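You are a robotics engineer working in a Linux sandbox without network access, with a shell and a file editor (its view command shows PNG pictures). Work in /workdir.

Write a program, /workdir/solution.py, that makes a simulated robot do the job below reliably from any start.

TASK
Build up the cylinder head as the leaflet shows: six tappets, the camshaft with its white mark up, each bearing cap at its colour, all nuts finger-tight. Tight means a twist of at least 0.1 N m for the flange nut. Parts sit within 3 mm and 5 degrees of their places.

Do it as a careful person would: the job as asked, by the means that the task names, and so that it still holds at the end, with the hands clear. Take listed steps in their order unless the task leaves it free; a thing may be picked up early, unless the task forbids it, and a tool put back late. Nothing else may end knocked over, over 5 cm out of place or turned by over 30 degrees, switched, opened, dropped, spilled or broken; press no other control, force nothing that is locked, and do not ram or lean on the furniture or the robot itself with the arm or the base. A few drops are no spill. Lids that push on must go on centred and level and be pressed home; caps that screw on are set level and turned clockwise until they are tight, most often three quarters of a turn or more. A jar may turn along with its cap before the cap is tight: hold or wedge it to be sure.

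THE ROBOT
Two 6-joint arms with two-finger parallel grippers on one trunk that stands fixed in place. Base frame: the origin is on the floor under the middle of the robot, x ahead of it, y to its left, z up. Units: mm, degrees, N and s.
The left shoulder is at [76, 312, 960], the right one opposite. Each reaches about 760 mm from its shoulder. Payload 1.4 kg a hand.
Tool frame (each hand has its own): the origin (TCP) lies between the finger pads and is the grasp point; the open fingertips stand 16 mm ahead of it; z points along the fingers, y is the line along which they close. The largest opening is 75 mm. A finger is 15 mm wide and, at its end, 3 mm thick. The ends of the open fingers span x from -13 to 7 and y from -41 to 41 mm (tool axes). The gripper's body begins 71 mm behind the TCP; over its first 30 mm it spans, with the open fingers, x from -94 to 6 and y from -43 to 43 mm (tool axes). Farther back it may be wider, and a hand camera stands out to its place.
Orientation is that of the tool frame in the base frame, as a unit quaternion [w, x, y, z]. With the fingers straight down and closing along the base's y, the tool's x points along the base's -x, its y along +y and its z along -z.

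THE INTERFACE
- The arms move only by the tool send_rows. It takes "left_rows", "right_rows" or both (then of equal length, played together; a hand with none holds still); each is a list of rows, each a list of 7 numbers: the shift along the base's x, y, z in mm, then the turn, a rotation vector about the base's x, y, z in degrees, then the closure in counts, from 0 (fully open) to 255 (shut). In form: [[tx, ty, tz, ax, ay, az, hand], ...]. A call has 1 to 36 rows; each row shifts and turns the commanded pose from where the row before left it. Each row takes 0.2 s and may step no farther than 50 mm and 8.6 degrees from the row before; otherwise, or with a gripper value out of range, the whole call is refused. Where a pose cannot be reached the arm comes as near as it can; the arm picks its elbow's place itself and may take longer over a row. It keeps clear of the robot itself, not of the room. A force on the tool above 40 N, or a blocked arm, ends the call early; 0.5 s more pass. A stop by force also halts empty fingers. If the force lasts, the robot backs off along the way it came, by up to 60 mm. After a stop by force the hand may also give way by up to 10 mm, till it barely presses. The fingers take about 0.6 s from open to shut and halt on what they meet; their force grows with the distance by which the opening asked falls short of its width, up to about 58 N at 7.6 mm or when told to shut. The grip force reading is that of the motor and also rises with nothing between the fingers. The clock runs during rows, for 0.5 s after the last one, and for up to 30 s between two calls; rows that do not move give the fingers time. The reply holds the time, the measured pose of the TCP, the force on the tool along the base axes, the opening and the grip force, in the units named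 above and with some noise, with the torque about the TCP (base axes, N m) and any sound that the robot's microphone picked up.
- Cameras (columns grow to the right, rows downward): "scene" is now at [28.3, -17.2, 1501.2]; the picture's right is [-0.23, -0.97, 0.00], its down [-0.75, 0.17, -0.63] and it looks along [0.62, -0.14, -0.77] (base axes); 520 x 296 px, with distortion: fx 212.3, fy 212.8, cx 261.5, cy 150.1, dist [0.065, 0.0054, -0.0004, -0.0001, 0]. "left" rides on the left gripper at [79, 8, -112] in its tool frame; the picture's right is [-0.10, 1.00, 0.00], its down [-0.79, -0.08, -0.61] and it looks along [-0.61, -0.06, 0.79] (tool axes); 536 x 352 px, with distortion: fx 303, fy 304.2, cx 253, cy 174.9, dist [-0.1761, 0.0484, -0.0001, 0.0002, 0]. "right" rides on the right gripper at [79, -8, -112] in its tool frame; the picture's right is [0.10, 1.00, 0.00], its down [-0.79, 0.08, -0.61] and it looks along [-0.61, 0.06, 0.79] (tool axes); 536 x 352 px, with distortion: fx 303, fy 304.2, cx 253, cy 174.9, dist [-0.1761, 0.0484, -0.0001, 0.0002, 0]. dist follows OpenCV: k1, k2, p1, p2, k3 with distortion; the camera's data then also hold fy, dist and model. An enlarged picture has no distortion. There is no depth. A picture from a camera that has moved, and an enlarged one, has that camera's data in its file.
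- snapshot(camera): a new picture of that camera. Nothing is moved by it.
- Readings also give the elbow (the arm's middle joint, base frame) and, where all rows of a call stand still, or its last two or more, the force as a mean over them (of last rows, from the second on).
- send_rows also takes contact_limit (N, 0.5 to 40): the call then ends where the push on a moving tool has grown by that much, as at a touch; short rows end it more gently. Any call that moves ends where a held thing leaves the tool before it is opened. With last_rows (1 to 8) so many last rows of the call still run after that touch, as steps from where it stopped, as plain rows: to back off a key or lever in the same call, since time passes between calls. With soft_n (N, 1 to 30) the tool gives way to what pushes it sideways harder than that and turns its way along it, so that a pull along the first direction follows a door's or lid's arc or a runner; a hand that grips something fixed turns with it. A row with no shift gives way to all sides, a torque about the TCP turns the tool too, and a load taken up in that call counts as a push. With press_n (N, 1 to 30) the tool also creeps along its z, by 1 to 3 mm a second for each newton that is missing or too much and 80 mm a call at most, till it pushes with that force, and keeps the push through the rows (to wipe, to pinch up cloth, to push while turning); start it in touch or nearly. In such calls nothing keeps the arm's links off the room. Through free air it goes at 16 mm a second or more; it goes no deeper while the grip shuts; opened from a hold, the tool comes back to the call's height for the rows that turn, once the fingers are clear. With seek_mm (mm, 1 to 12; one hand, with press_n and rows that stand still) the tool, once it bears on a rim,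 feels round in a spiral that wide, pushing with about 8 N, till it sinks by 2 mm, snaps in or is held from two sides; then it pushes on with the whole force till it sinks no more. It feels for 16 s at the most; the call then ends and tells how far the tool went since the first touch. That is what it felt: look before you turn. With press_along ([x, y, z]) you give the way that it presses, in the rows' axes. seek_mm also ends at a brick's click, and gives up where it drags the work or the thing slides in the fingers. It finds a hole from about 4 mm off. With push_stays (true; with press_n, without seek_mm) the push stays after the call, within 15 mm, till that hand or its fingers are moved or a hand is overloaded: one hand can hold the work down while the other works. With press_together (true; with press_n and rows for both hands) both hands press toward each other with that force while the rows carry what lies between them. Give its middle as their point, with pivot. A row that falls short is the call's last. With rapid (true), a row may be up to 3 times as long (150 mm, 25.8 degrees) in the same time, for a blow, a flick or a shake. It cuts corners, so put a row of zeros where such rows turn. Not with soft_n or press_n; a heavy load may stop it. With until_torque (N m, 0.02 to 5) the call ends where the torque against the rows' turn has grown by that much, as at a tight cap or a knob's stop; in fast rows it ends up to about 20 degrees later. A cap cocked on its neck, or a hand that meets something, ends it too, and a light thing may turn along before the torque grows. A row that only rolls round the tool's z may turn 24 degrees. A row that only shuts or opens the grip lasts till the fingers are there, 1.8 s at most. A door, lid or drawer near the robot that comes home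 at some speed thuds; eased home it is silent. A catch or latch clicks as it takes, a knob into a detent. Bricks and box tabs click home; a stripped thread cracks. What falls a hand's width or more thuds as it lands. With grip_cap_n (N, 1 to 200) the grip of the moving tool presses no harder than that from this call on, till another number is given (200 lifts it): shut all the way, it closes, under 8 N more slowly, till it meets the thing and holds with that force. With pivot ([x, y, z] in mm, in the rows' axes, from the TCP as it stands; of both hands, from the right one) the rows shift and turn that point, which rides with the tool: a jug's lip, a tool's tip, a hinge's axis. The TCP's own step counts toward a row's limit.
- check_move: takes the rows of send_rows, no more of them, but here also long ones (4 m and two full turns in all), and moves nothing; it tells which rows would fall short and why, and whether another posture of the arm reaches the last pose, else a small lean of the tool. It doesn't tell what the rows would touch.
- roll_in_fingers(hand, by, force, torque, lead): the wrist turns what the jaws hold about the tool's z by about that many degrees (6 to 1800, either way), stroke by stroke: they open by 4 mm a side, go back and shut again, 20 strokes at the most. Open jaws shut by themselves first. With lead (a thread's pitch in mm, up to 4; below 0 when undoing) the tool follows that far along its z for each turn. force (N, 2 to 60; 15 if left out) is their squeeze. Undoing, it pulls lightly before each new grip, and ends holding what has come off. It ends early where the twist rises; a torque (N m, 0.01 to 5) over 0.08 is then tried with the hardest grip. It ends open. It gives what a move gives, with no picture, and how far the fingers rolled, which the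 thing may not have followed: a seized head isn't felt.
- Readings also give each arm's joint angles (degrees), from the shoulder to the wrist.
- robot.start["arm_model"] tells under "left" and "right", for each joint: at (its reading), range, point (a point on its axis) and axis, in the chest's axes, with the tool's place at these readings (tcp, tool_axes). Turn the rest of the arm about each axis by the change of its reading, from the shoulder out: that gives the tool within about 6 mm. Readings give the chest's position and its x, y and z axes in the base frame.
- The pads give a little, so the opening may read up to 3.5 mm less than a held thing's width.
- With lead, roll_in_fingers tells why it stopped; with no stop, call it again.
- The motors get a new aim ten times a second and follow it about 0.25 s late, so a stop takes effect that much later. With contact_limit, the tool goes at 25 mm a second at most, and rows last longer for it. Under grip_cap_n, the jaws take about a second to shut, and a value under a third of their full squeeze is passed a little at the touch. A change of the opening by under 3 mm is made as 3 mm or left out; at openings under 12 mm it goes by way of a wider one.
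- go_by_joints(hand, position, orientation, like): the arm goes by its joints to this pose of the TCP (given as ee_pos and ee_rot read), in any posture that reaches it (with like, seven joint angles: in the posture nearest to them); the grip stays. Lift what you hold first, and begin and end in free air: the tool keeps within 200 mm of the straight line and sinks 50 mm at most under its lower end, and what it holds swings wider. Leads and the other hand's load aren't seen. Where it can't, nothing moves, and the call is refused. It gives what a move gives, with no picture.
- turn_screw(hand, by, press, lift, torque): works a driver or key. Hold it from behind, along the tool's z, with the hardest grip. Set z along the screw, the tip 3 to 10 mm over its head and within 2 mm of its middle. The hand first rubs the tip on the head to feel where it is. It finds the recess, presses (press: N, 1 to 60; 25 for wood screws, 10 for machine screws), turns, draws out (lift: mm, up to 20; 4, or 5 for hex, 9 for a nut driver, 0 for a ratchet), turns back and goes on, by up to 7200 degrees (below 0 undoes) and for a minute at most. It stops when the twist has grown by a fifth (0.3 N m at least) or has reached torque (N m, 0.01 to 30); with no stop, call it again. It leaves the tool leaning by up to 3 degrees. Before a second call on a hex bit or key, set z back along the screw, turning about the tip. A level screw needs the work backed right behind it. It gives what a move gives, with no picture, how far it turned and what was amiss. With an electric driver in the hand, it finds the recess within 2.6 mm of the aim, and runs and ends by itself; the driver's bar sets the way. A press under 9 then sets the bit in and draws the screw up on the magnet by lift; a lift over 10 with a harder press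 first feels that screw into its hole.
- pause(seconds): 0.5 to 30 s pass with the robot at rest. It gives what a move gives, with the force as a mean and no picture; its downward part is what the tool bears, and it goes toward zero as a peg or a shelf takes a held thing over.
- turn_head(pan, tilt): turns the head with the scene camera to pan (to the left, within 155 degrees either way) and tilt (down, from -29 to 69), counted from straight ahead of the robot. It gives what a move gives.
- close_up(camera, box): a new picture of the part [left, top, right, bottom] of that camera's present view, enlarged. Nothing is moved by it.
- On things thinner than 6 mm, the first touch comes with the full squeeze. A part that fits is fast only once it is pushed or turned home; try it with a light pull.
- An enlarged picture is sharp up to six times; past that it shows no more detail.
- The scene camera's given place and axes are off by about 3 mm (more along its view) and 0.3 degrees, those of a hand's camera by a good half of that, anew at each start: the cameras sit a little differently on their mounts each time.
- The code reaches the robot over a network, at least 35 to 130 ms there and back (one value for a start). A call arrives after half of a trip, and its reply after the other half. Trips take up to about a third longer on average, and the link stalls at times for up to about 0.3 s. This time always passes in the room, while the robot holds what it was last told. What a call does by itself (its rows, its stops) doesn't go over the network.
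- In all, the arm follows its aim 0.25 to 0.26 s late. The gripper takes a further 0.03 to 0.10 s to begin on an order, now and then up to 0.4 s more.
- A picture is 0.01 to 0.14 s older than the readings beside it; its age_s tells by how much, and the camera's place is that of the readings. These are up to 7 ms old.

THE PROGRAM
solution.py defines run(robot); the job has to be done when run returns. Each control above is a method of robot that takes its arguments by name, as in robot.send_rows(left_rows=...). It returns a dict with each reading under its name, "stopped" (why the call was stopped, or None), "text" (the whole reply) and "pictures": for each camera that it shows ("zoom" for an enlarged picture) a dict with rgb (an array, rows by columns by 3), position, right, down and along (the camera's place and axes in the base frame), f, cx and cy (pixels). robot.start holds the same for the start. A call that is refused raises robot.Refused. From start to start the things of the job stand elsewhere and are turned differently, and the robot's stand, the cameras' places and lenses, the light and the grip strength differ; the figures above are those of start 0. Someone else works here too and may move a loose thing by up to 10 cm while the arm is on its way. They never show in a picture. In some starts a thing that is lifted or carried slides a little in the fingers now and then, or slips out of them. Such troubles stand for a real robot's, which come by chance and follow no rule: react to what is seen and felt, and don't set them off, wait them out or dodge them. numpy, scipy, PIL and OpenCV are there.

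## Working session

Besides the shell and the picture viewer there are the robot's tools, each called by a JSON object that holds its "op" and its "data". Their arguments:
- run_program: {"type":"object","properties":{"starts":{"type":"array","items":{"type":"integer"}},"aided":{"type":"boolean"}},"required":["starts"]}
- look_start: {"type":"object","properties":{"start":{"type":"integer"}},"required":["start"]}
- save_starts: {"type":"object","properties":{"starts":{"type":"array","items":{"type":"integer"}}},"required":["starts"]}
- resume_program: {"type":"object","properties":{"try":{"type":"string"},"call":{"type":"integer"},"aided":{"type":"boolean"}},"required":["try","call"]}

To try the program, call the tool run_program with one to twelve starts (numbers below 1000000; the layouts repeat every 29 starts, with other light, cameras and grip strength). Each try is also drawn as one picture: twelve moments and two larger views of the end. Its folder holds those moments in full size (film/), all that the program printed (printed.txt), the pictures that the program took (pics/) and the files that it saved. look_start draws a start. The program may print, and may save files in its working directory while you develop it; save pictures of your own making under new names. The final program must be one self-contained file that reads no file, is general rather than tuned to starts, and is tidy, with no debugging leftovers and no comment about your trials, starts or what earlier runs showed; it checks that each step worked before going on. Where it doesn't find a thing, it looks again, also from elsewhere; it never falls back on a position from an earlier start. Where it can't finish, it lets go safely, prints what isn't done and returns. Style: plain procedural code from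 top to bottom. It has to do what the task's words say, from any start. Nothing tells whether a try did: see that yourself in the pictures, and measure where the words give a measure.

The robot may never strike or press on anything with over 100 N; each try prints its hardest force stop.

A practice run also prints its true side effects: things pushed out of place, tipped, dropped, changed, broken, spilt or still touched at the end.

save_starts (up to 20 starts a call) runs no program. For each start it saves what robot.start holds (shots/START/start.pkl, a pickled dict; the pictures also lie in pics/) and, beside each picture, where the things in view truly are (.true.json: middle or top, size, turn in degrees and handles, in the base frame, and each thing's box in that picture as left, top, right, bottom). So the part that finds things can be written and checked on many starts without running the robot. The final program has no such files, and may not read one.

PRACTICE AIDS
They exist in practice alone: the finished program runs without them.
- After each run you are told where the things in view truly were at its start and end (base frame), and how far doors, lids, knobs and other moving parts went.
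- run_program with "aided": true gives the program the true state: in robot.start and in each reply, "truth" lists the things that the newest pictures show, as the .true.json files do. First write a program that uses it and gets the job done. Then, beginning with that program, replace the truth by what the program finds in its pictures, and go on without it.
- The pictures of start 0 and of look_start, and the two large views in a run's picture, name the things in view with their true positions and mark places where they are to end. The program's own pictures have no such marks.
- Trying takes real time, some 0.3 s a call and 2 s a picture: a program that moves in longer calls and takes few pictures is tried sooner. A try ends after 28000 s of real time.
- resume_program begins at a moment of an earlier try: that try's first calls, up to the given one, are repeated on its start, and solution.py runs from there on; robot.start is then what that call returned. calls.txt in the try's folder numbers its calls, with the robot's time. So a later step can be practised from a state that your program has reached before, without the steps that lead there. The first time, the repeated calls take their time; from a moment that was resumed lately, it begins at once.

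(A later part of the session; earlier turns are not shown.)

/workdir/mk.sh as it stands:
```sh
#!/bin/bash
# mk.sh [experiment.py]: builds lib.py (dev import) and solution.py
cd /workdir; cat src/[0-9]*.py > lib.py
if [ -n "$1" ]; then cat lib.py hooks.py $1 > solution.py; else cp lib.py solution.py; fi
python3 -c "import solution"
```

```bash
cd /workdir && cat src/6_plan.py src/7_handle.py
```

```text
# ---------------------------------------------------------------- keeping clear

def block(a, b, spacing):
    """Points on the faces of the box with these opposite corners."""
    grid = np.stack(np.meshgrid(*[np.linspace(p, q, int(abs(p - q) / spacing) + 2) for p, q in zip(a, b)], indexing='ij'), -1)
    on_face = np.ones(grid.shape[:3], bool)
    on_face[1:-1, 1:-1, 1:-1] = False
    return grid[on_face]


def finger_points(gap, spacing):
    rows = []
    for z in np.r_[np.arange(15, -20, -spacing), np.arange(-20, -71, -2 * spacing)]:
        back, front, thick = (np.interp(-z, [-section[0] for section in FINGER], [section[k] for section in FINGER]) for k in (1, 2, 3))
        step = spacing * (1 if z > -20 else 2)
        rows += [block((back, gap / 2 + y, z), (front, gap / 2 + y, z), wide)[::4] for y, wide in ((thick, step), (0, 2 * step))]
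    return np.vstack(rows + [row * (1, -1, 1) for row in rows])


BODY = np.vstack([block((-94, -44, -101), (8, 44, -68), 14), block((-84, -40, -205), (-4, 40, -101), 25),
                  block((0, -12, -142), (75, 12, -120), 13),
                  apply(shift(79, 0, -112) @ spin(1, -37.6), block((-15, -23, -26), (15, 23, 2), 12))])


def obstacles(without=None):
    """Everything that stands about, as pairs of a pose and a solid."""
    things = [(np.eye(4), HEAD_SOLIDS)] + list(world['fixtures'].values())
    things += [(part['pose'], KINDS[part['kind']]['solids']) for part in world['parts']
               if part is not without and part['state'] != 'held']
    return [(T, solid) for T, solids in things for solid in solids]


def clearance(points, around):
    """For each set of points, its least distance (up to 30 mm) from the obstacles."""
    points = points.astype(np.float32)
    room = np.full(len(points), 30, np.float32)
    low, high = points.min(0), points.max(0)
    for T, (x, y, a, b, radius, bottom, top) in around:
        centre = apply(T, (x, y, top)).astype(np.float32)
        extent = np.abs(T[:2, :2]) @ (a, b) + radius + 30
        near = (low[:, 2] < centre[2] + 30) & (low[:, :2] < centre[:2] + extent).all(1) & (high[:, :2] > centre[:2] - extent).all(1)
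        if near.any():
            local = points[:, near] - centre
            flat = np.maximum(np.abs(local[..., :2] @ T[:2, :2].astype(np.float32)) - np.float32((a, b)), 0)
            room = np.minimum(room, np.maximum(np.hypot(flat[..., 0], flat[..., 1]) - radius, local[..., 2]).min(1))
    return room


def hand_room(poses, gap, around, spacing):
    """Clearance of the hand at these tool poses. The fingertips may come near the table."""
    body = apply(poses, BODY)
    room = np.minimum(clearance(body, around), body[..., 2].min(1) - TABLE) - 3
    fingers = apply(poses[room > 0], finger_points(gap, spacing))
    if len(fingers):
        room[room > 0] = np.min([room[room > 0], clearance(fingers, around), 8 * (fingers[..., 2].min(1) - TABLE)], 0)
    return room


def rising(hand, q, stride=20):
    """Postures ever higher than q: straight up while the arm is long enough, then by the shoulder."""
    path = [q]
    for _ in range(12):
        up = joints_for(hand, shift(0, 0, stride) @ tool_pose(hand, path[-1]))
        path.append(up if joint_room(up) > 3 and up[2] > LOW[2] + 10 else path[-1] - (0, stride / 8, 0, 0, 0, 0))
    return path


def over(hand, T, height):
    """The posture that high over the tool pose T."""
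    q = joints_for(hand, T)
    if joint_room(q) < 1:
        raise Trouble('the %s arm cannot reach that far' % hand)
    return rising(hand, q, height / 4)[4]


def lift(hand, height=32):
    follow(hand, rising(hand, arms[hand]['q'], height / 4)[1:5], free=False)


def travel(hand, goal, gap=None):
    """Goes to a posture by the lowest way that is well clear of everything."""
    arm, around = arms[hand], obstacles()
    up, down = rising(hand, arm['q']), rising(hand, goal)
    best = (-np.inf,)
    for a, b in sorted(itertools.product((0, 1, 2, 4, 6, 9, 12), repeat=2), key=sum):
        poses = tool_pose(hand, np.linspace(up[a], down[b], int(np.abs(up[a] - down[b]).max() / 2.5) + 2))
        room = hand_room(poses, max(arm['gap'], gap or 0), around, 8).min()
        if arm['part']:
            load = apply(poses @ arm['held'], np.vstack(hulls(arm['part']['kind'])))
            room = min(room, clearance(load, around).min(), load[..., 2].min() - TABLE)
        best = max(best, (room, a, b))
        if room > 20:
            break
    room, a, b = best
    if room < 3:
        raise Trouble('the %s hand has no clear way' % hand)
    if a:
        follow(hand, up[1:a + 1], rest=0)
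    follow(hand, down[b::-1], gap)
    calm(hand)


# ---------------------------------------------------------------- choosing grips

def pinch(lowest, tilt, turn=0):
    """Tool pose that puts the fingertips over a point, their lowest corner at this height."""
    t = np.radians(tilt)
    return shift(0, 0, lowest + 5.6 * (np.cos(t) + abs(np.sin(t)))) @ reach(turn, tilt) @ shift(-0.3, 0, -9.4)


TILTS = (-20, -10, 0, 10, 20, 30, 38, 45, 50, 55)
# How deep a part is guided into its place before it is let go, and what it costs to make do with less.
SINKS = {'tappet': ((7, 0), (4, 4), (1, 11)), 'nut': ((2, 0),), 'cap': ((22, 0), (14, 4)), 'camshaft': ((7, 0),)}


def grips(kind):
    """Ways to hold a part: the tool's pose in its frame, how deep it is guided in, and a cost."""
    steep = {tilt: max(0, tilt - 30) ** 2 / 40 for tilt in TILTS}
    if kind == 'tappet':
        return [(pinch(lowest, tilt), sink, cost + abs(tilt - 10) / 25 + steep[tilt] / 4) for tilt in TILTS
                for lowest, (sink, cost) in zip((13, 16, 18), SINKS[kind])] + [
            (pinch(lowest, tilt) @ shift(0, 0, -2.5), 1, 19) for lowest, tilt in ((17.5, 58), (19, 60))]
    if kind == 'nut':
        return [(pinch(4, tilt), 2, abs(tilt - 10) / 8 + steep[tilt]) for tilt in TILTS]
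    if kind == 'cap':
        return [(shift(np.clip((tilt - 21) / 6, -4, 3), 0, 0) @ pinch(9, tilt), sink, cost + abs(tilt - 10) / 12 + steep[tilt])
                for tilt in TILTS for sink, cost in SINKS[kind]]
    return [(shift(0, 40, 0) @ spin(1, roll) @ pinch(-7, tilt, turn), 7, abs(tilt - 20) / 12 + abs(roll) / 12)
            for tilt in range(-10, 45, 10) for roll in range(-50, 51, 10) for turn in (-90, 90)]


def sag(hand, q, kg):
    """How far a load draws the hand down."""
    torques = gravity_torques(hand, q, 1) - gravity_torques(hand, q, 0)
    return kg * np.radians(torques ** 2 / STIFFNESS).sum(-1) / 0.00981


def pose_costs(hand, poses, gap, around, spacing, rise, kg=0):
    """How awkward tool poses are, by the joints' and the hand's room; inf where they can't be had."""
    cost, q = np.full(poses.shape[:-2], np.inf), joints_for(hand, poses)
    joints = np.minimum(joint_room(q), joint_room(joints_for(hand, shift(0, 0, rise) @ poses)) + 3)
    ok = joints > 5
    if ok.any():
        room = hand_room(poses[ok], gap, around, spacing)
        cost[ok] = np.where(room > 0.5, 12 / np.maximum(room, 0.5), np.inf) + 40 / joints[ok] + (sag(hand, q[ok], kg) / 25) ** 2
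    return cost


def attitudes(kind, task):
    """Turns under which a part may be taken, put down or fitted, with their costs."""
    if kind == 'camshaft':
        ways = [(0, 0, 0)]
    elif kind == 'cap':
        ways = [(end + askew, 0, abs(askew) / 4) for end in (0, 180) for askew in ((0, -15, 15, -30, 30) if task == 'take' else (0,))]
    else:
        rolls = (0, -4, 4) if (kind, task) == ('tappet', 'fit') else (0,)
        ways = [(turn, roll, abs(roll) / 2) for turn in range(0, 360, 10) for roll in rolls]
    turn, roll, cost = np.array(ways, float).T
    return spin(2, turn) @ spin(0, roll), cost


def grip_costs(hand, part, T, task, ways):
    """For each way to hold a part at pose T, its least cost and the part's turn for that."""
    kind, (turns, extra) = KINDS[part['kind']], attitudes(part['kind'], task)
    poses = np.array([shift(0, 0, -sink * (task == 'fit')) @ T @ turns @ grip for grip, sink, _ in ways])
    if task == 'fit':
        cost = pose_costs(hand, poses, kind['width'], obstacles(part), 2, 20, kind['kg']) + extra + [[way[2]] for way in ways]
    else:
        cost = pose_costs(hand, poses, kind['opening'], obstacles(part), 6, 25, kind['kg']) + extra
    return cost.min(1), turns[cost.argmin(1)]


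def free_spots(part):
    """Poses at which a part could wait on the table, the handiest first."""
    if part['kind'] == 'camshaft':
        return []
    grid = apply(world['base'], [(x, y, 0) for x in range(270, 560, 45) for y in range(-330, 331, 55)])
    grid[:, 2] = TABLE
    ring = arc((0, 0, 0), 35 if part['kind'] == 'cap' else 15, 8)[:, :3]
    around = obstacles(part)
    spots = [spot for spot in grid if spot[0] > FRONT_EDGE + 55 and clearance((spot + ring)[None], around)[0] > 25]
    spots.sort(key=lambda spot: np.linalg.norm(apply(inv(world['base']), spot)[:2] * (1, 0.6) - (370, 0)))
    return [shift(spot) @ spin(2, turn) for spot in spots[:14] for turn in ((0, 45, 90, 135) if part['kind'] == 'cap' else (0,))]


def route(parts, mouth):
    """The easiest way to bring one of the parts to the pose `mouth`.

    Returns the part, the hand, the part's turn in the grip, the grip, and a spot on the table
    where it has to be put down for another grip, if there is need of that."""
    ways = grips(parts[0]['kind'])
    fitting = {hand: grip_costs(hand, parts[0], mouth, 'fit', ways)[0] for hand in HANDS}
    taking = [(part, hand, *grip_costs(hand, part, part['pose'], 'take', ways)) for part in parts for hand in HANDS]
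    taking = [(part, hand, costs + 6 * misses_at(part['pose']), turns) for part, hand, costs, turns in taking]
    options = [((costs + fitting[hand])[k], part, hand, turns[k], ways[k][0], None)
               for part, hand, costs, turns in taking for k in [(costs + fitting[hand]).argmin()]]
    if min(option[0] for option in options) > min(costs.min() for costs in fitting.values()) + 11:
        for spot in free_spots(parts[0]):
            there = {hand: grip_costs(hand, parts[0], spot, 'put', ways)[0] for hand in HANDS}
            onward = 4 + min((there[hand] + fitting[hand]).min() for hand in HANDS)
            options += [((costs + there[hand])[k] + onward, part, hand, turns[k], ways[k][0], spot)
                        for part, hand, costs, turns in taking if not part.get('moved') for k in [(costs + there[hand]).argmin()]]
    cost, *best = min(options, key=lambda option: option[0])
    if not np.isfinite(cost):
        raise Trouble('no hand can bring the %s to its place' % parts[0]['name'])
    return best


def vantage(spot):
    """The hand and posture from which a camera best looks past the head at a spot on the table."""
    ways = np.array([shift(*spot, TABLE) @ reach(azimuth, tilt) @ shift(-np.array(ahead)) for azimuth in range(-90, 91, 15)
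                     for tilt in range(-20, 41, 10) for ahead in ((-40, 0, 190), (-15, 0, 140), (-90, 0, 190))])
    options = []
    for hand in HANDS:
        eyes = (ways @ arms[hand]['mount'])[:, :3, 3]
        hidden = [not len(in_sight(np.array([(*spot, TABLE + 5)]), eye, [(-54, -128, TABLE, 54, 128, 30)])) for eye in eyes]
        costs = 3 * pose_costs(hand, ways, OPEN, obstacles(), 8, 20) + np.linalg.norm(eyes[:, :2] - spot, axis=1) / 30 + 50 * np.array(hidden)
        options.append((costs.min(), hand, joints_for(hand, ways[costs.argmin()])))
    cost, hand, q = min(options, key=lambda option: option[0])
    return (hand, q) if cost < 50 else (None, None)


# ---------------------------------------------------------------- taking and placing

def held_pose(hand):
    return tool_pose(hand) @ arms[hand]['held']


def tool_for(hand, T, height=0):
    """The tool pose that brings the held part to pose T, or that high over it."""
    return shift(0, 0, height) @ T @ inv(arms[hand]['held'])


def views_of(hand, part, T, width):
    if part['kind'] == 'camshaft':
        return [take(hand, middle(part['kind'], T), width + 40), take(hand)]
    return [take(hand, middle(part['kind'], T), width)]


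def look_at(hand, part, within):
    """Finds a loose part again with the hand's camera."""
    kind, start = KINDS[part['kind']], part['pose']
    doubt = spread(within, within, 3, 1, 3 if part['kind'] == 'camshaft' else 1, kind['askew'] or 0.01)
    T, _, support = find(views_of(hand, part, start, 70 + 2 * within), kind['model'], start, doubt, within, turns_of(part['kind']))
    if support < 0.35:
        raise Trouble('the %s is not where it was' % part['name'])
    part['pose'] = shift(T[:3, 3] - start[:3, 3]) @ start if part['kind'] in ROUND else T
    return support


def look_at_load(hand, views, doubt):
    """Measures how the part sits in the fingers."""
    arm = arms[hand]
    kind, start = arm['part']['kind'], views[0]['tool'] @ arm['held']
    twist = {'tappet': 0.01, 'nut': 15}.get(kind, doubt)
    T, _, support = find([dict(view, barred=0 * view['barred']) for view in views], KINDS[kind]['model'], start,
                         spread(*[doubt] * 5, twist), 2 + 2 * doubt, turns_of(kind) if kind == 'nut' else (np.eye(4),), blurs=(3, 2, 1.3, 1))
    if support > 0.3:
        arm['held'] = inv(views[0]['tool']) @ T @ spin(2, -heading(inv(start) @ T) * (kind in ROUND))
    return support


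def look_at_work(hand, within=0, doubt=0.7):
    """Sights the part in the fingers, and the head round it; that is searched for `within` so many mm."""
    arm = arms[hand]
    part = arm['part']
    views = views_of(hand, part, shift(0, 0, -6) @ held_pose(hand), 100)
    look_at_load(hand, views, doubt)
    if within and len(views) == 1:
        views.append(take(hand))
    for view, hull in itertools.product(views, hulls(part['kind'], 1)):
        blot(view, apply(held_pose(hand), hull))
    return sight_head(hand, views[::-1], within)


def pick(hand, part, turn, grip):
    """Takes a part. `grip` is the tool's pose in the part's frame once that is turned by `turn`."""
    arm, kind = arms[hand], KINDS[part['kind']]
    travel(hand, over(hand, part['pose'] @ turn @ grip, 30), kind['opening'])
    world['misses'].append(part['pose'][:2, 3])
    look_at(hand, part, 15)
    line(hand, part['pose'] @ turn @ grip, 6)
    look_at(hand, part, 3)
    settle(hand, part['pose'] @ turn @ grip, (1.8, 1.8, 1.5, 2.5, 2.5, 5), (0, 0, 9), tries=4)
    if abs(set_fingers(hand, 0, kind['squeeze']) - kind['width']) > 5:
        raise Trouble('the fingers have missed the %s' % part['name'])
    world['misses'].pop()
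    off = (inv(tool_pose(hand)) @ part['pose'] @ turn @ grip @ shift(0, 0, 9))[:3, 3]
    arm['held'] = shift(off[0], 0, off[2] - 9) @ inv(grip)
    arm['load_at'] = middle(part['kind'], arm['held'])
    part.update(state='held', pose=part['pose'] @ turn)
    hold(hand, part)
    lift(hand)
    look_at_load(hand, views_of(hand, part, held_pose(hand), 70), 1.5)


def let_go(hand, gap):
    """Takes the strain off the arm, opens the fingers and draws them up."""
    arm = arms[hand]
    part = arm['part']
    part.update(pose=held_pose(hand), state='loose')
    hold(hand, None)
    rest = resting(hand, arm['q'])
    send(hand, [(rest, 0)] * 3 + [(rest, gap)] * 3)
    lift(hand)


def put_down(hand, spots):
    """Stands the held part on the first of the spots that it can be brought to, or else where it was taken."""
    arm = arms[hand]
    part = arm['part']
    goal = part['pose']
    for spot in spots:
        cost, turns = grip_costs(hand, part, shift(0, 0, 2) @ spot, 'put', [(inv(arm['held']), 0, 0)])
        if np.isfinite(cost[0]):
            goal = spot @ turns[0]
            break
    travel(hand, over(hand, tool_for(hand, goal), 25))
    look_at_load(hand, views_of(hand, part, held_pose(hand), 70), 2)
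    line(hand, tool_for(hand, goal, -4), 4, free=False, rest=2)
    let_go(hand, KINDS[part['kind']]['opening'])
    part.update(pose=shift(*part['pose'][:2, 3], goal[2, 3]) @ spin(2, heading(part['pose'])), moved=True)


def align(hand, goal):
    """Brings the held part to where the shoulder alone would lower it onto the pose `goal`."""
    arm = arms[hand]
    slack, hover = (KINDS[arm['part']['kind']][key] for key in ('slack', 'hover'))
    for _ in range(3):
        settle(hand, tool_for(hand, goal), slack, arm['held'][:3, 3], hover, 4)
        look_at_work(hand)
        miss = miss_at(hand, tool_for(hand, goal), arm['held'][:3, 3], True)[0] + (0, 0, hover, 0, 0, 0)
        if np.linalg.norm(miss / slack) < 1.4:
            return


def land(hand, height):
    """Lowers the held part toward a height by the shoulder alone; the other joints stay stuck."""
    arm = arms[hand]
    rate = jacobian(hand, arm['q'], arm['held'][:3, 3])[2, 1]
    change = np.eye(6)[1] * (height - held_pose(hand)[2, 3]) / rate
    follow(hand, [arm['q'] + change * k / 4 for k in range(1, 5)], free=False, rest=2)


def work_in(hand, T, first, last):
    """Bears down toward tool pose T and pushes round in a widening circle, so that the part finds its way.

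    `first` and `last` give the sideways and the downward force at the start and at the end."""
    arm = arms[hand]
    q, sway = joints_for(hand, T), KINDS[arm['part']['kind']]['sway']
    centre = resting(hand, q) + np.eye(6)[1] * (arm['lead'][1, 1] - arm['lead'][0, 1]) / 2
    pushes = [(sway[0] * side * np.cos(k), sway[1] * side * np.sin(k), -down) for k, (side, down) in enumerate(np.linspace(first, last, 19))]
    send(hand, [(centre + lead_for(hand, q, push, arm['held'][:3, 3]), arm['asked']) for push in pushes + [(0, 0, -last[1])] * 2])


def attitude_for(hand, mouth):
    """The pose in which the part, as it is now held, best starts into its place, and how deep it can be guided."""
    arm = arms[hand]
    ways = [(inv(arm['held']), sink, cost) for sink, cost in SINKS[arm['part']['kind']] + ((-2, 30),)]
    costs, turns = grip_costs(hand, arm['part'], mouth, 'fit', ways)
    if not np.isfinite(costs.min()):
        raise Trouble('the %s sits askew in the fingers' % arm['part']['name'])
    return mouth @ turns[costs.argmin()], ways[costs.argmin()][1]


def insert(hand, mouth):
    """Guides the held part into its place from the pose `mouth` on, and lets it go."""
    arm = arms[hand]
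    name, kind = arm['part']['name'], KINDS[arm['part']['kind']]
    for _ in range(3):
        goal, sink = attitude_for(hand, mouth)
        before = arm['held']
        travel(hand, over(hand, tool_for(hand, goal), 35))
        if look_at_work(hand, 18, 2) > 0.4 and np.abs(step_between(before, arm['held'])).max() < 4:
            break
    depth = max(3, min(sink, 6))

    def sunk():
        return mouth[2, 3] - held_pose(hand)[2, 3]

    for attempt in range(3):
        line(hand, tool_for(hand, goal, kind['hover'] + 2), 5, free=attempt == 0)
        if look_at_work(hand, 8) < 0.4:
            raise Trouble('the %s hand does not see the head' % hand)
        align(hand, goal)
        land(hand, mouth[2, 3] - depth - 1)
        look_at_work(hand)
        for forces in (((0.8, 0.5), (1.5, 2.5)), ((1.4, 1.5), (2.2, 4))):
            if sunk() < depth - 1.5:
                work_in(hand, tool_for(hand, goal, -depth), *forces)
                look_at_work(hand)
        if sunk() > min(sink - 1, 2):
            break
    else:
        if np.linalg.norm((held_pose(hand) - mouth)[:2, 3]) > 1.2 or sunk() < -3:
            raise Trouble('the %s does not go in' % name)
    if sunk() < sink - 5:
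        line(hand, tool_for(hand, goal, -sink), 4, free=False)
    let_go(hand, kind['width'] + (12 if name == 'camshaft' else 6))
```

```bash
cd /workdir && cat src/8_nuts.py src/9_job.py hooks.py dig.py lg.py tmp/lie.py ed.py
```

```text
# ---------------------------------------------------------------- turning the nuts
# The fingers hold the nut while the whole hand swings round the stud, stroke by stroke.

PITCH, NUT_OPENING, TWIST = 1.25, 28, 0.2


def stroke_for(part):
    """The hand, its grip and the first and last azimuth of the longest stroke round a nut."""
    x, y = part['place']
    around = [(T, solid) for T, solid in obstacles(part) if solid[:2] != (x, y) or solid[6] != STUD_TOP]
    azimuths, options = np.arange(170, -171, -5.0), []
    for hand, tilt in itertools.product(HANDS, TILTS):
        poses = shift(x, y, KINDS['nut']['seat']) @ spin(2, azimuths) @ pinch(4, tilt)
        ok = np.minimum(joint_room(joints_for(hand, poses)), joint_room(joints_for(hand, shift(0, 0, 14) @ poses))) > 6
        for lift in (0, 7):
            if ok.any():
                ok[ok] = hand_room(shift(0, 0, lift) @ poses[ok], NUT_OPENING, around, 3) > 2
        for clear, run in itertools.groupby(zip(azimuths, ok), key=lambda pair: pair[1]):
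            run = [azimuth for azimuth, _ in run]
            spare = run[0] - run[-1]
            span = min(spare // 60 * 60, 120) or spare
            if clear and span >= 35:
                first = (run[0] + run[-1] + span) / 2
                options.append((span + min(spare - span, 30) / 2 - 0.7 * abs(tilt - 10), hand, pinch(4, tilt), first, first - span))
    if not options:
        raise Trouble('no hand can turn the %s' % part['name'])
    return max(options, key=lambda option: option[0])[1:]


def nut_height(hand, part, heights):
    """Measures the height of a nut on its stud, near one of the heights; the first if it does not show."""
    view = take(hand, (*part['place'], np.mean(heights) + 5), 100)
    masked = dict(view, barred=view['barred'].copy())
    bar(masked, shift(*part['place'], 0), [(0, 0, 0, 0, 7, min(heights), max(heights) + 10)])
    sight_head(hand, [masked])
    fits = [fit([dict(view, pose=camera_pose(hand))], nut_model, shift(*part['place'], height) @ turn,
                spread(0.5, 0.5, 3, 2, 2, 20), blurs=(8, 5, 3, 1.7, 1)) for height in heights for turn in turns_of('nut')]
    T, _, support = max(fits, key=lambda result: result[2])
    return T[2, 3] if support > 0.3 else heights[0]


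def tighten(part):
    """Runs a nut down its stud until it stands on the cap and has twice resisted the fingers."""
    hand, grip, first, last = stroke_for(part)
    seat, height, offset = KINDS['nut']['seat'], part['pose'][2, 3], np.zeros(3)

    def at(azimuth):
        return shift(*part['place'], max(height - 2, seat + 0.4)) @ spin(2, azimuth) @ grip

    def swing(start, end, stride, aside=(0, 0, 0), **options):
        azimuths = np.linspace(start, end, int(np.ceil(abs(end - start) / stride)) + 1)[1:]
        follow(hand, list(joints_for(hand, shift(aside) @ at(azimuths))), **options)

    travel(hand, over(hand, at(first), 26), NUT_OPENING)
    if sight_head(hand, [take(hand)], 18) < 0.4:
        raise Trouble('the %s hand does not see the head' % hand)
    height = nut_height(hand, part, [height])
    line(hand, at(first), 5)
    resisted, unseen = 0, np.inf
    for _ in range(int(4500 / (first - last))):
        if unseen >= 350 or height < seat + 1:
            height, unseen = nut_height(hand, part, [height]), 0
        if resisted >= 2 and height < seat + 1:
            return lift(hand)
        settle(hand, at(first), (4, 4, 2.5, 6, 6, 12), (0, 0, 9), tries=2)
        gently = height - PITCH * (first - last) / 360 < seat + 0.5
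        try:
            swing(first, last, 4 if gently else 7, free=False, regrip=0, grip_cap_n=40, **({'until_torque': TWIST} if gently else {}))
            resisted = 0
        except Trouble as stop:
            if 'torque' not in str(stop) and 'left the tool' not in str(stop):
                raise
            resisted += 'torque' in str(stop)
        reached = np.clip(heading(tool_pose(hand) @ inv(grip)), last, first - 1)
        height, unseen = max(seat, height - PITCH * (first - reached) / 360), unseen + first - last
        swing(reached, first, 7, offset, regrip=NUT_OPENING)
        if not resisted:
            offset = np.clip(offset + 0.7 * miss_at(hand, at(first), (0, 0, 9), False)[0][:3], -6, 6)
    raise Trouble('the %s does not become tight' % part['name'])


# ---------------------------------------------------------------- the job

STEPS = ([('tappet', (0, y)) for y in BORES] + [('camshaft', (0, 0))] + [(colour + ' cap', (0, y)) for colour, y in BEARINGS.items()]
         + [('nut', (x, BEARINGS[colour])) for colour in ('yellow', 'red', 'blue') for x in (STUD_X, -STUD_X)])
HIDING_PLACES = [(105, 70), (105, -70)] + [(x, y) for y in (220, -220, 0, 420, -420) for x in (-170, 0, 170) if y or x < 0]


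def park(*hands):
    for hand in hands:
        if np.abs(arms[hand]['q'] - parked(hand)).max() > 8:
            travel(hand, parked(hand))
            go_by_joints(hand, parked(hand))


def clear_for(hand):
    park(*set(HANDS) - {hand})


def get_bearings(hand):
    """Learns an arm's errors from two looks at the head, with the arm well short of its full length."""
    s, seen = HANDS[hand], 0
    for place, azimuth in (((-70, 70 * s, 110), -25), ((-40, 60 * s, 90), -60), ((-90, 30 * s, 110), -40), ((-60, 90 * s, 130), -50)):
        ways = [shift(place) @ spin(2, azimuth * s) @ shift(-back, 0, 0) @ reach(0, 25) for back in range(0, 240, 10)]
        ways = joints_for(hand, np.array(ways))
        follow(hand, [ways[np.minimum(joint_room(ways), 22).argmax()]], 30)
        calm(hand)
        seen += sight_head(hand, [take(hand)], 18 if seen else 45) > 0.4
        if seen == 2:
            return park(hand)
    raise Trouble('the %s hand does not see the head' % hand)


def get_ready():
    for hand in HANDS:
        go_by_joints(hand, parked(hand))
    find_head()
    survey()
    for hand in HANDS:
        find_fingers(hand)
        get_bearings(hand)


def loose(name):
    return [part for part in world['parts'] if part['name'] == name and part['state'] == 'loose']


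def search(name):
    """Looks for a part with the hands' cameras, first behind the head."""
    for spot in HIDING_PLACES:
        hand, q = vantage(spot)
        if hand:
            clear_for(hand)
            travel(hand, q, OPEN)
            view = take(hand)
            sight_head(hand, [view])
            recognise([view])
            if loose(name):
                return loose(name)
    raise Trouble('no %s is to be found' % name)


def bring(parts, place):
    """Brings one of the parts to a place on the head, by way of the table where it needs another grip."""
    mouth = shift(*place, KINDS[parts[0]['kind']]['mouth'])
    while True:
        part, hand, turn, grip, spot = route(parts, mouth)
        clear_for(hand)
        pick(hand, part, turn, grip)
        if spot is None:
            break
        put_down(hand, [spot] + free_spots(part))
    insert(hand, mouth)
    world['parts'] = [other for other in world['parts'] if other is not part]


def is_seated(part):
    """Whether a part lies well within the allowed distance and angle of its place."""
    off = step_between(shift(*part['place'], KINDS[part['kind']]['seat']), part['pose'])
    return np.linalg.norm(off[:3]) < 2.5 and (part['kind'] != 'camshaft' or np.linalg.norm(off[3:]) < 3.5)


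def make_safe():
    """Puts down whatever is held, and takes both hands clear."""
    for hand, arm in arms.items():
        for _ in range(3):
            try:
                if arm['part']:
                    lift(hand)
                    put_down(hand, free_spots(arm['part']))
                elif np.abs(arm['q'] - parked(hand)).max() > 8:
                    set_fingers(hand, min(OPEN, arm['gap'] + 14))
                    lift(hand, 48)
                park(hand)
                break
            except (Trouble, world['robot'].Refused) as trouble:
                print('While clearing away:', trouble)


def install(name, place):
    """Keeps at one part until the scene camera shows it in its place."""
    before, tight, searches = view_of_head(), name != 'nut', 0
    for attempt in range(16):
        try:
            park(*HANDS)
            part = newly_at(name, place, before, view_of_head()) if attempt else None
            world['parts'] = [other for other in world['parts'] if other.get('place') != place or other['state'] == 'fitted'] + [part] * bool(part)
            if part and tight and is_seated(part):
                part.update(state='fitted', pose=shift(*place, KINDS[part['kind']]['seat']))
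                return
            if part and name == 'nut':
                tighten(part)
                tight = True
            else:
                searches += not (part or loose(name))
                bring([part] if part else loose(name) or search(name), place)
        except (Trouble, world['robot'].Refused) as trouble:
            print('At the %s: %s' % (name, trouble))
            make_safe()
            survey()
            if any(arm['part'] for arm in arms.values()) or (searches > 2 and not loose(name)):
                break
    raise Trouble('the %s could not be fitted' % name)


def run(robot):
    wake(robot)
    done = 0
    try:
        get_ready()
        for name, place in STEPS:
            if done and kind_of(name) != kind_of(STEPS[done - 1][0]):
                survey()
            install(name, place)
            done += 1
    except (Trouble, robot.Refused) as trouble:
        print('Giving up:', trouble)
        make_safe()
    for name, place in STEPS[done:]:
        print('Not done: the %s at %s on the head' % (name, place))
    if done == len(STEPS):
        print('The head is built up and all nuts are tight.')


# ======== development hooks
import os, pickle, time
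np.set_printoptions(precision=2, suppress=True, linewidth=200)
class Logged:
    def __init__(s, r): s.r = r; s.start = r.start; s.Refused = r.Refused; s.n = 0; s.last = r.start; s.f = open('log.txt', 'w'); s.t0 = time.time()
    def __getattr__(s, name):
        def call(**k):
            r = getattr(s.r, name)(**k); s.n += 1
            if 'left_ee_pos' in r: s.last = r
            s.reply = r
            brief = {a: (len(b) if a.endswith('rows') and not a.startswith('last') else b) for a, b in k.items()}
            hs = [h for h in HANDS if h + '_rows' in k or k.get('hand') == h]
            extra = [l for l in r['text'].split('\n') if not l.startswith(('time', 'left', 'right', 'chest', 'head'))]
            print(s.n, name, brief, 't', r.get('time'), *[(r.get(h + '_ee_pos'), r.get(h + '_wrist_force'), r.get(h + '_torque'), r.get(h + '_finger_gap'), r.get(h + '_grip_force'), [round(x) for x in r.get(h + '_joint angles', [])]) for h in hs], extra if name != 'close_up' else '', file=s.f, flush=True)
            return r
        return call
def say(*a):
    r = world['robot']; print('[%d]' % r.n, *a, file=r.f, flush=True); print('[%d]' % r.n, *a, file=open('say.txt', 'a'))
_take = take
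def take(camera, around=None, width=None):
    v = _take(camera, around, width); v['n'] = world['robot'].n
    os.makedirs('my', exist_ok=True)
    pickle.dump(dict({a: b for a, b in v.items() if a not in ('smooth', 'rgb', 'barred')}, rgb=(v['rgb'] * 255 + .5).astype('u1'), barred=np.packbits(v['barred']), tag=world.get('tag'), read=camera_in_base(world['robot'].reply['pictures']['zoom']), q=arms.get(camera, {}).get('q'), fitted=list(world.get('fitted', []))), open('my/%04d.pkl' % v['n'], 'wb'))
    return v
def traced(name, show):
    f = globals()[name]
    def g(*a, **k):
        world['tag'] = name; t0 = time.process_time(); r = f(*a, **k); say(name, *show(r, *a), *['cpu %.0f' % (time.process_time() - t0)] * (time.process_time() - t0 > 3)); return r
    globals()[name] = g
def hp(h):
    if not arms[h]['part']: return tool_pose(h)[:3, 3]
    T = held_pose(h); return six(T @ spin(2, -heading(T) if arms[h]['part']['kind'] in ROUND else -180 * (abs(heading(T)) > 90)))
def tilt_of(T): return round(np.degrees(np.arctan2(-T[2, 0], -T[2, 2])))
def lead_now(h): return np.linalg.norm((forward(h, arms[h]['aim']) - forward(h, arms[h]['read']))[:3, 3])
traced('look_at', lambda r, h, p, w: (round(r, 2), six(p['pose'])))
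traced('look_at_work', lambda r, h, *a: (round(r, 2), hp(h)))
traced('look_at_load', lambda r, h, *a: (round(r, 2), arms[h]['held'][:3, 3]))
traced('settle', lambda r, h, *a: (round(r, 2), hp(h)))
traced('land', lambda r, h, *a: (hp(h), arms[h]['aim'] - arms[h]['q']))
traced('work_in', lambda r, h, *a: (hp(h), arms[h]['aim'] - arms[h]['q']))
traced('set_fingers', lambda r, h, *a: (r,))
traced('pick', lambda r, h, *a: (six(inv(arms[h]['held'])),))
traced('let_go', lambda r, h, *a: ())
traced('put_down', lambda r, h, *a: ())
traced('nut_height', lambda r, *a: (round(r, 1),))
traced('find_fingers', lambda r, h: (r, six(arms[h]['mount'])))
traced('find_head', lambda r: (six(inv(world['base'])),))
traced('newly_at', lambda r, *a: (None if r is None else six(r['pose']),))
traced('vantage', lambda r, s: (s, r[0], r[0] and six(tool_pose(*r))))
traced('recognise', lambda r, *a: ({k: [p['pose'][:2, 3].round().astype(int).tolist() for p in world['parts'] if p['kind'] == k and p['state'] == 'loose'] for k in KINDS}, 'leaflet' in world['fixtures'] and six(world['fixtures']['leaflet'][0])[[0, 1, 5]].round()))
traced('route', lambda r, ps, m: ('=====', r[0]['name'], r[0]['pose'][:2, 3].round(), '->', m[:2, 3], r[1], 'az', round(heading(r[0]['pose'] @ r[2] @ r[3] @ spin(1, 180))), 'tilt', tilt_of(r[3]), 'via', None if r[4] is None else r[4][:2, 3].round()))
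traced('attitude_for', lambda r, h, m: ('az', round(heading(r[0])), 'sink', r[1]))
traced('stroke_for', lambda r, p: ('=====', r[0], tilt_of(r[1]), int(r[2]), int(r[3])))
_nudge = nudge
def nudge(h, change):
    q = arms[h]['q']; _nudge(h, change); say('nudge', change, arms[h]['q'] - q)
_send = send
def send(h, commands, **k):
    heavy = arms[h]['load'] > HEAVY
    try: _send(h, commands, **k)
    finally:
        if heavy: say('lead', round(np.linalg.norm((forward(h, commands[-1][0]) - forward(h, arms[h]['read']))[:3, 3])), commands[-1][0] - arms[h]['read'])
_print = print
def print(*a, **k):
    if 'file' not in k: say('TROUBLE', *a)
    _print(*a, **k)
_wake = wake
def wake(robot): _wake(Logged(robot))
_install = install
def install(name, place):
    os.makedirs('states', exist_ok=True); n = world['robot'].n
    pickle.dump(({k: v for k, v in world.items() if k != 'robot'}, arms), open('states/%04d.pkl' % n, 'wb')); say('STEP', name, place, world['robot'].last.get('time'))
    _install(name, place)
def load(robot, path):
    w, a = pickle.load(open(path, 'rb')); world.update(w, robot=Logged(robot))
    for h in HANDS: arms[h].update(a[h])
_sight = sight_head
def sight_head(h, views, within=0):
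    e0, d0, t0 = arms[h]['errors'].copy(), arms[h]['doubt'].copy(), tool_pose(h)
    r = _sight(h, views, within); de = arms[h]['errors'] - e0
    say('sight', h, within, round(r, 2), step_between(t0, tool_pose(h)).round(1), 'chi', round(de @ inv(d0) @ de, 1), 'q', arms[h]['q'].round())
    return r
import sys,glob,re
for run in sorted(glob.glob('runs/%s*'%sys.argv[1])):
    print('#',run); line=''; ins=[]
    def flush():
        global line,ins
        if ins: line+=' | nut z '+' '.join(ins) if len(ins)>1 else ' | '+ins[0]
        if line: print(re.sub(r'\s+',' ',line).replace('[ ','[').replace('np.float64',''))
        line='';ins=[]
    nut=False
    for l in open(run+'/say.txt'):
        w=l.split(); 
        if len(w)<2 or not l.startswith('['): continue
        k=w[1]
        if k in('route','stroke_for'): flush(); nut=k=='stroke_for'; line=w[0]+' '+' '.join(w[3:]).replace(' via None','')
        elif k=='attitude_for': line+=' >az%s s%s '%(w[3],w[5])
        elif k=='land': line+='L'
        elif k=='work_in': line+='w'
        elif k=='put_down': line+=' D'
        elif k=='vantage': line+=' V'
        elif k=='nut_height': ins.append(w[2])
        elif k=='newly_at' and w[2]=='None': line+=' | None'
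        elif k=='newly_at':
            v=[float(x) for x in re.findall(r'-?\d+\.?\d*(?:e-?\d+)?',l.split('newly_at')[1])]
            line+=' | z%.1f'%v[2]+(' %s'%[round(x,1) for x in v] if 'camshaft' in line else '')
        elif k in('TROUBLE','NOTE'): line+=' !!'+w[0]+' '.join(w[2:])[:110]
    flush()
import sys,glob,re
run=glob.glob('runs/%s*'%sys.argv[1])[0]; a,b=int(sys.argv[2]),int(sys.argv[3]); calls=len(sys.argv)>4
for l in open(run+'/log.txt'):
    m=re.match(r'\[?(\d+)',l)
    if m and a<=int(m.group(1))<=b and 'close_up' not in l and (calls or l[0]=='['):
        print(re.sub(r'\s+',' ',l).replace('[ ','[').replace('send_rows ','').replace("'",'').replace(', ',' ').replace('look_at_',''))
from tmp.dr import *
import sys,time
def mottle(view,T):
    eye=apply(inv(T),view['pose'][:3,3]); z=24*(eye[2]>12)
    ring=np.vstack([arc((0,0,z),r,4*r)[:,:3] for r in range(1,10)])
    sh=np.log(sample(view['rgb'],project(view,apply(T,ring))[None])[0].mean(1)+0.03)
    A=np.c_[ring[:,:2],np.ones(len(ring))]
    return z, abs(eye[2]-z)/np.linalg.norm(eye), np.std(sh-A@np.linalg.lstsq(A,sh,rcond=None)[0])
def lie(kind,view,at,within):
    model=KINDS[kind]['model']; out=[]
    for rest in rests(kind):
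        start=shift(at)@rest; doubt=spread(within,within,2,3,3,10,about=start)
        if kind=='nut' and 20<lean(rest)<160: doubt[5,5]=400
        fits=[fit([view],model,start,doubt,T,(4,2.5,1.5,1) if view['camera']!='scene' else (3,1.7,1)) for T in likely_places(view,model,start,within,1)]
        out+=[(s,T) for T,_,s in fits]
    return sorted(out,key=lambda o:-o[0])
if __name__=='__main__':
  kind=sys.argv[1]; ims=[]
  for d in drops(kind):
    for f in [d['views'][0]]+d['views'][2:]:
        v=myview(f); t0=time.time(); o=lie(kind,v,(*d['c'][:2],TABLE+3),10)
        best=[next(((s,T) for s,T in o if a<lean(T)<b),(0,None)) for a,b in ((-1,45),(45,135),(135,181))]
        print(v['n'],v['camera'][0],'true',d['t']['tilt'],np.round([b[0] for b in best],2),'lean',round(lean(o[0][1])),np.round(mottle(v,o[0][1]),2) if kind=='tappet' else '','%.1fs'%(time.time()-t0))
        if kind=='nut' or 1: 
            s=v['f']/np.linalg.norm(v['pose'][:3,3]-d['c']); ims.append(draw(v,[(KINDS[kind]['model'],o[0][1])],170/s/(44 if kind=='tappet' else 34),v['n'],(170,170)))
  mont(ims,'tmp/%s.png'%kind,8)
import re
def sub(f,a,b):
    f='/workdir/'+f; s=open(f).read(); assert s.count(a)==1,(f,a,s.count(a)); open(f,'w').write(s.replace(a,b))
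def func(f,name,new):
    f='/workdir/'+f; s=open(f).read(); i=s.index('def %s('%name); m=re.compile(r'\n\n\n(?=\S)|\n*\Z').search(s,i)
    open(f,'w').write(s[:i]+new.strip('\n')+s[m.start():] if new else s[:i]+s[m.end():])
```

```bash
cd /workdir && ./mk.sh exp_0.py && cat exp_0.py dv.py tmp/dr.py tmp/hid.py tmp/feas.py tmp/r.py | cut -c1-240
```

```text
import sys; sys.path.insert(0,'/workdir')
import lib; from lib import *
import json,pickle,glob
from mont import mont
np.set_printoptions(precision=2,suppress=True,linewidth=200)
def finish(v):
    v['rgb']=np.asarray(v['rgb'],'f4')/255; v['smooth']=cv2.GaussianBlur(np.sqrt(v['rgb']),(0,0),.7); H,W=v['rgb'].shape[:2]
    v['barred']=np.unpackbits(v['barred'])[:H*W].reshape(H,W) if 'barred' in v else np.zeros((H,W),'u1'); return v
def oldview(f):
    j=json.load(open(f+'.json')); return finish(dict(camera='scene',f=j['f'],centre=np.array([j['cx'],j['cy']]),rgb=cv2.imread(f+'.png')[:,:,::-1],pose=camera_in_base(j)))
def myview(f): return finish(pickle.load(open(f,'rb')))
def draw(v,items=(),sc=1.5,text=None,crop=None):
    im=cv2.resize((v['rgb'][:,:,::-1]*255).astype('u1'),None,fx=sc,fy=sc,interpolation=cv2.INTER_CUBIC); pts=[]
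    for k,(model,T) in enumerate(items):
        uv=outline_in(v,model,T)[1] if callable(model) else project(v,apply(T,model)); pts.append(uv)
        for u in uv: cv2.circle(im,tuple(np.clip((u+.5)*sc*16-8,-1e6,1e6).astype(int)),14,[(0,255,0),(255,0,255),(0,0,255),(255,255,0)][k%4],-1,cv2.LINE_AA,4)
    if crop: im=cv2.getRectSubPix(im,crop,tuple(((pts[0].max(0)+pts[0].min(0))/2*sc).astype(float)))
    if v['camera']!='scene': im=im[::-1,::-1].copy()
    if text is not None: cv2.putText(im,str(text),(4,16),0,.5,(0,255,255),1)
    return im
def truths(s):
    T={}
    for c in ['scene','left','right']:
        for t in json.load(open(f'/workdir/shots/{s%29}/pics/000_{c}.true.json'))['things']: T[(t['name'],tuple(t['centre']))]=t
    return list(T.values())
def bundle(items,make,g,doubt,stages=((2.5,1.5),(1.5,1),(1,),(1,),(1,)),reg=.05,fixed=()):
    """items: list of [views,start,T]; make(g,item)->model. Refines the params g."""
    keys=[k for k in g if k not in fixed]
    for blurs in stages:
        N=np.eye(len(keys))*reg; rhs=np.zeros(len(keys)); sups=[]
        for it in items:
            model=make(g,it); it[2],cov,sup=fit(it[0],model,it[1],doubt,it[2],blurs); T=it[2]; sups.append(sup); A=[];B=[];b=[];blur=blurs[-1]
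            for v in it[0]:
                M=inv(v['pose'])@T; eye=inv(M)[:3,3]; E=model(eye); pts,uv,n=outline_in(v,model,T)
                if len(pts)<4: continue
                idx=np.abs(E[None,:,:3]-pts[:,None]).sum(2).argmin(1); dP=[]
                for k in keys:
                    E2=make({**g,k:g[k]+1e-4},it)(eye); dP.append((E2[idx,:3]-pts)/1e-4 if len(E2)==len(E) else 0*pts)
                off,w=edges_near(v,uv,n,int(2*blur+1.5)); vo=w*np.exp(-.5*(off/blur)**2); r=off[np.arange(len(off)),vo.argmax(1)]; sw=np.sqrt(vo.max(1))[:,None]/blur
                seen=apply(M,pts); sl=np.c_[n,-(n*seen[:,:2]).sum(1)/seen[:,2]]*v['f']/seen[:,2:]@M[:3,:3]
                A.append(np.c_[sl,np.radians(np.cross(pts,sl))]*sw); B.append(np.einsum('kij,ij->ik',np.clip(dP,-50,50),sl)*sw); b.append(r*sw[:,0])
            if not A: continue
            L=np.linalg.cholesky(inv(doubt)).T
            A=np.vstack(A+[L]);B=np.vstack(B+[np.zeros((6,len(keys)))]);b=np.concatenate(b+[-L@six(inv(it[1])@T)]); Q=np.linalg.qr(A)[0]; B=B-Q@(Q.T@B); N+=B.T@B; rhs+=B.T@b
        for k,x in zip(keys,np.linalg.solve(N,rhs)): g[k]+=x
    print({k:round(float(x),2) for k,x in g.items()},'support',np.round(sups,2))
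    return g
world.update(parts=[],fixtures={},misses=[])
def view7(n):
    v=pickle.load(open('/workdir/runs/007_start16/my/%03d.pkl'%n,'rb'))
    return finish(dict(camera=v['cam'],f=v['f'],centre=np.array([v['cx'],v['cy']]),rgb=v['rgb'],pose=camera_in_base(v),n=n))
from dv import *
def drops(kind):
    out=[]
    for run in sorted(glob.glob('runs/03[0-9]_*')):
        cur=None
        for f in sorted(glob.glob(run+'/my/*.pkl')):
            v=pickle.load(open(f,'rb')); t=v['tag']
            if isinstance(t,tuple) and t[1]==kind:
                if cur is None or not np.array_equal(cur['c'],t[2]): cur=dict(c=t[2],t=t[3],views=[],run=run); out.append(cur)
                if len(cur['views'])<5: cur['views'].append(f)
    return out
if __name__=='__main__':
    import sys
    ims=[]
    for d in drops(sys.argv[1]):
        row=[]
        for f in [d['views'][0]]+d['views'][2:]:
            v=myview(f); u=project(v,d['c']); s=v['f']/np.linalg.norm(v['pose'][:3,3]-d['c']); w=int(s*(44 if sys.argv[1]=='tappet' else 34))
            im=cv2.resize(cv2.getRectSubPix((v['rgb'][:,:,::-1]*255).astype('u1'),(w,w),tuple(map(float,u))),(170,170),interpolation=cv2.INTER_CUBIC)
            if v['camera']!='scene': im=im[::-1,::-1].copy()
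            cv2.putText(im,'%d t%d'%(v['n'],d['t']['tilt']),(2,12),0,.4,(0,255,255),1); row.append(im)
        ims+=row+[0*row[0]]*(4-len(row))
    mont(ims,'tmp/a.png',8)
from dv import *
st=sorted(glob.glob('runs/028_start37/states/*.pkl'))
w,a=pickle.load(open(st[-1],'rb')); world.update(w)
for h in HANDS: arms[h].update(a[h])
print('leaflet',six(world['fixtures']['leaflet'][0]), 'base',six(inv(world['base'])))
part=dict(kind='tappet',name='tappet',state='loose',pose=shift(105,61,TABLE))
allo=obstacles()
for name,around in (('all',allo),('no leaflet',[o for o in allo if o[1] not in LEAFLET_SOLIDS]),('none',[])):
  for h in HANDS:
    print(name,h)
    for tilt in (-20,0,10,20,30,38,45,55):
        az=np.arange(-130,131,10.); P=part['pose']@spin(2,az)@pinch(16,tilt); q=joints_for(h,P); jr=joint_room(q); room=hand_room(P,40,around,6)
        s=' '.join('%d:%d/%d'%(x,j,r) for x,j,r in zip(az,jr,room) if j>2 and (r>-12 or name=='all'and 0))
        if s and name!='none': print('  t',tilt,s)
for s in range(29):
    H=[t for t in truths(s) if 'tappet' in t['name']]
    if len(H)<6: print(s,len(H),end='; ')
from dv import *
import time,sys
HEADS=[(636,-50),(537,-103),(480,0),(528,-5),(528,45),(572,-5),(578,5),(525,-105),(470,-50),(480,-50),(480,0),(480,-160),(525,3),(478,-50),(472,-48),(575,-50),(475,-50),(525,-97),(478,0),(528,-50),(430,-103),(530,100),(522,5),(523,-100),(47
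def setup(s):
    world['base']=shift(-HEADS[s][0]+3,-HEADS[s][1],-828); world['parts']=[]
    world['fixtures']=[(world['base'],[(0,0,150,500,0,0,895),(60,300,0,0,60,0,1000),(60,-300,0,0,60,0,1000)])]
    for h,a in arms.items(): a.update(errors=ERROR_MEAN*0,load=0,part=None)
    for t in truths(s):
        k=[k for k in ('camshaft','tappet','nut','cap') if k in t['name']]
        if k:
            k=k[0]; p=apply(world['base'],t['centre']); world['parts'].append(dict(kind=k,name=t['name'],state='loose',pose=shift(p[0],p[1],TABLE+35*(k=='camshaft'))@spin(2,t['yaw']+{'cap':90,'camshaft':90}.get(k,0))@shift(0,-14*(k=='camsha
def tilt_of(T): return round(np.degrees(np.arctan2(-T[2,0],-T[2,2])))
if __name__=='__main__':
  for s in (2,3,5,0,11,21):
    setup(s); part=dict(kind='tappet'); G=grips('tappet'); print('start',s,HEADS[s]); t0=time.time()
    for h in HANDS:
        out=[]
        for y in BORES:
            c,T=grip_costs(h,part,shift(0,y,0),False); k=c.argmin()
            out.append('%4.1f az%4d t%3d s%2d'%(c[k],heading(T[k]),tilt_of(G[k][0]),G[k][1]) if c[k]<99 else ' '*20)
        print(' ',h[0],' | '.join(out))
  print(time.time()-t0,len(finger_points(26,2)),len(finger_points(26,6)),len(BODY))
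from tmp.feas import *
for s in map(int,sys.argv[1:]):
    setup(s); t0=time.time(); out=''
    world['fixtures']=[(world['base'],[(0,0,172,500,0,0,860),(60,300,0,0,60,0,1000),(60,-300,0,0,60,0,1000)])]
    for kind,places in (('tappet',[(0,y) for y in BORES]),('camshaft',[(0,0)]),('cap',[(0,80),(0,0),(0,-80)]),('nut',[(x,y) for y in (80,0,-80) for x in (24,-24)])):
      out+=' '+kind[:3]+':'
      for pl in places:
        m=shift(*pl,KINDS[kind]['mouth']); o=' '
        for k in range(2):
          ps=[p for p in world['parts'] if p['kind']==kind and p['state']=='loose']
          if not ps: o+='none'; break
          try: p,h,turn,g,spot=route(ps,m)
          except Trouble as e: o+='FAIL%s'%[(*apply(inv(world['base']),p['pose'][:3,3])[:2].round().tolist(),round(heading(p['pose']))) for p in ps]; break
          o+='%s%d'%(h[0],tilt_of(g))
          if spot is None: p.update(state='fitted',pose=shift(*pl,KINDS[kind]['seat']),place=pl); break
          p.update(pose=spot,moved=True)
        if kind=='nut' and p['state']=='fitted':
            try: r=stroke_for(p); o+='/%d'%(r[2]-r[3])
            except Trouble as e: o+='/FAIL'
        out+=o
    print(s,out,'%.0fs'%(time.time()-t0),flush=True)
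```

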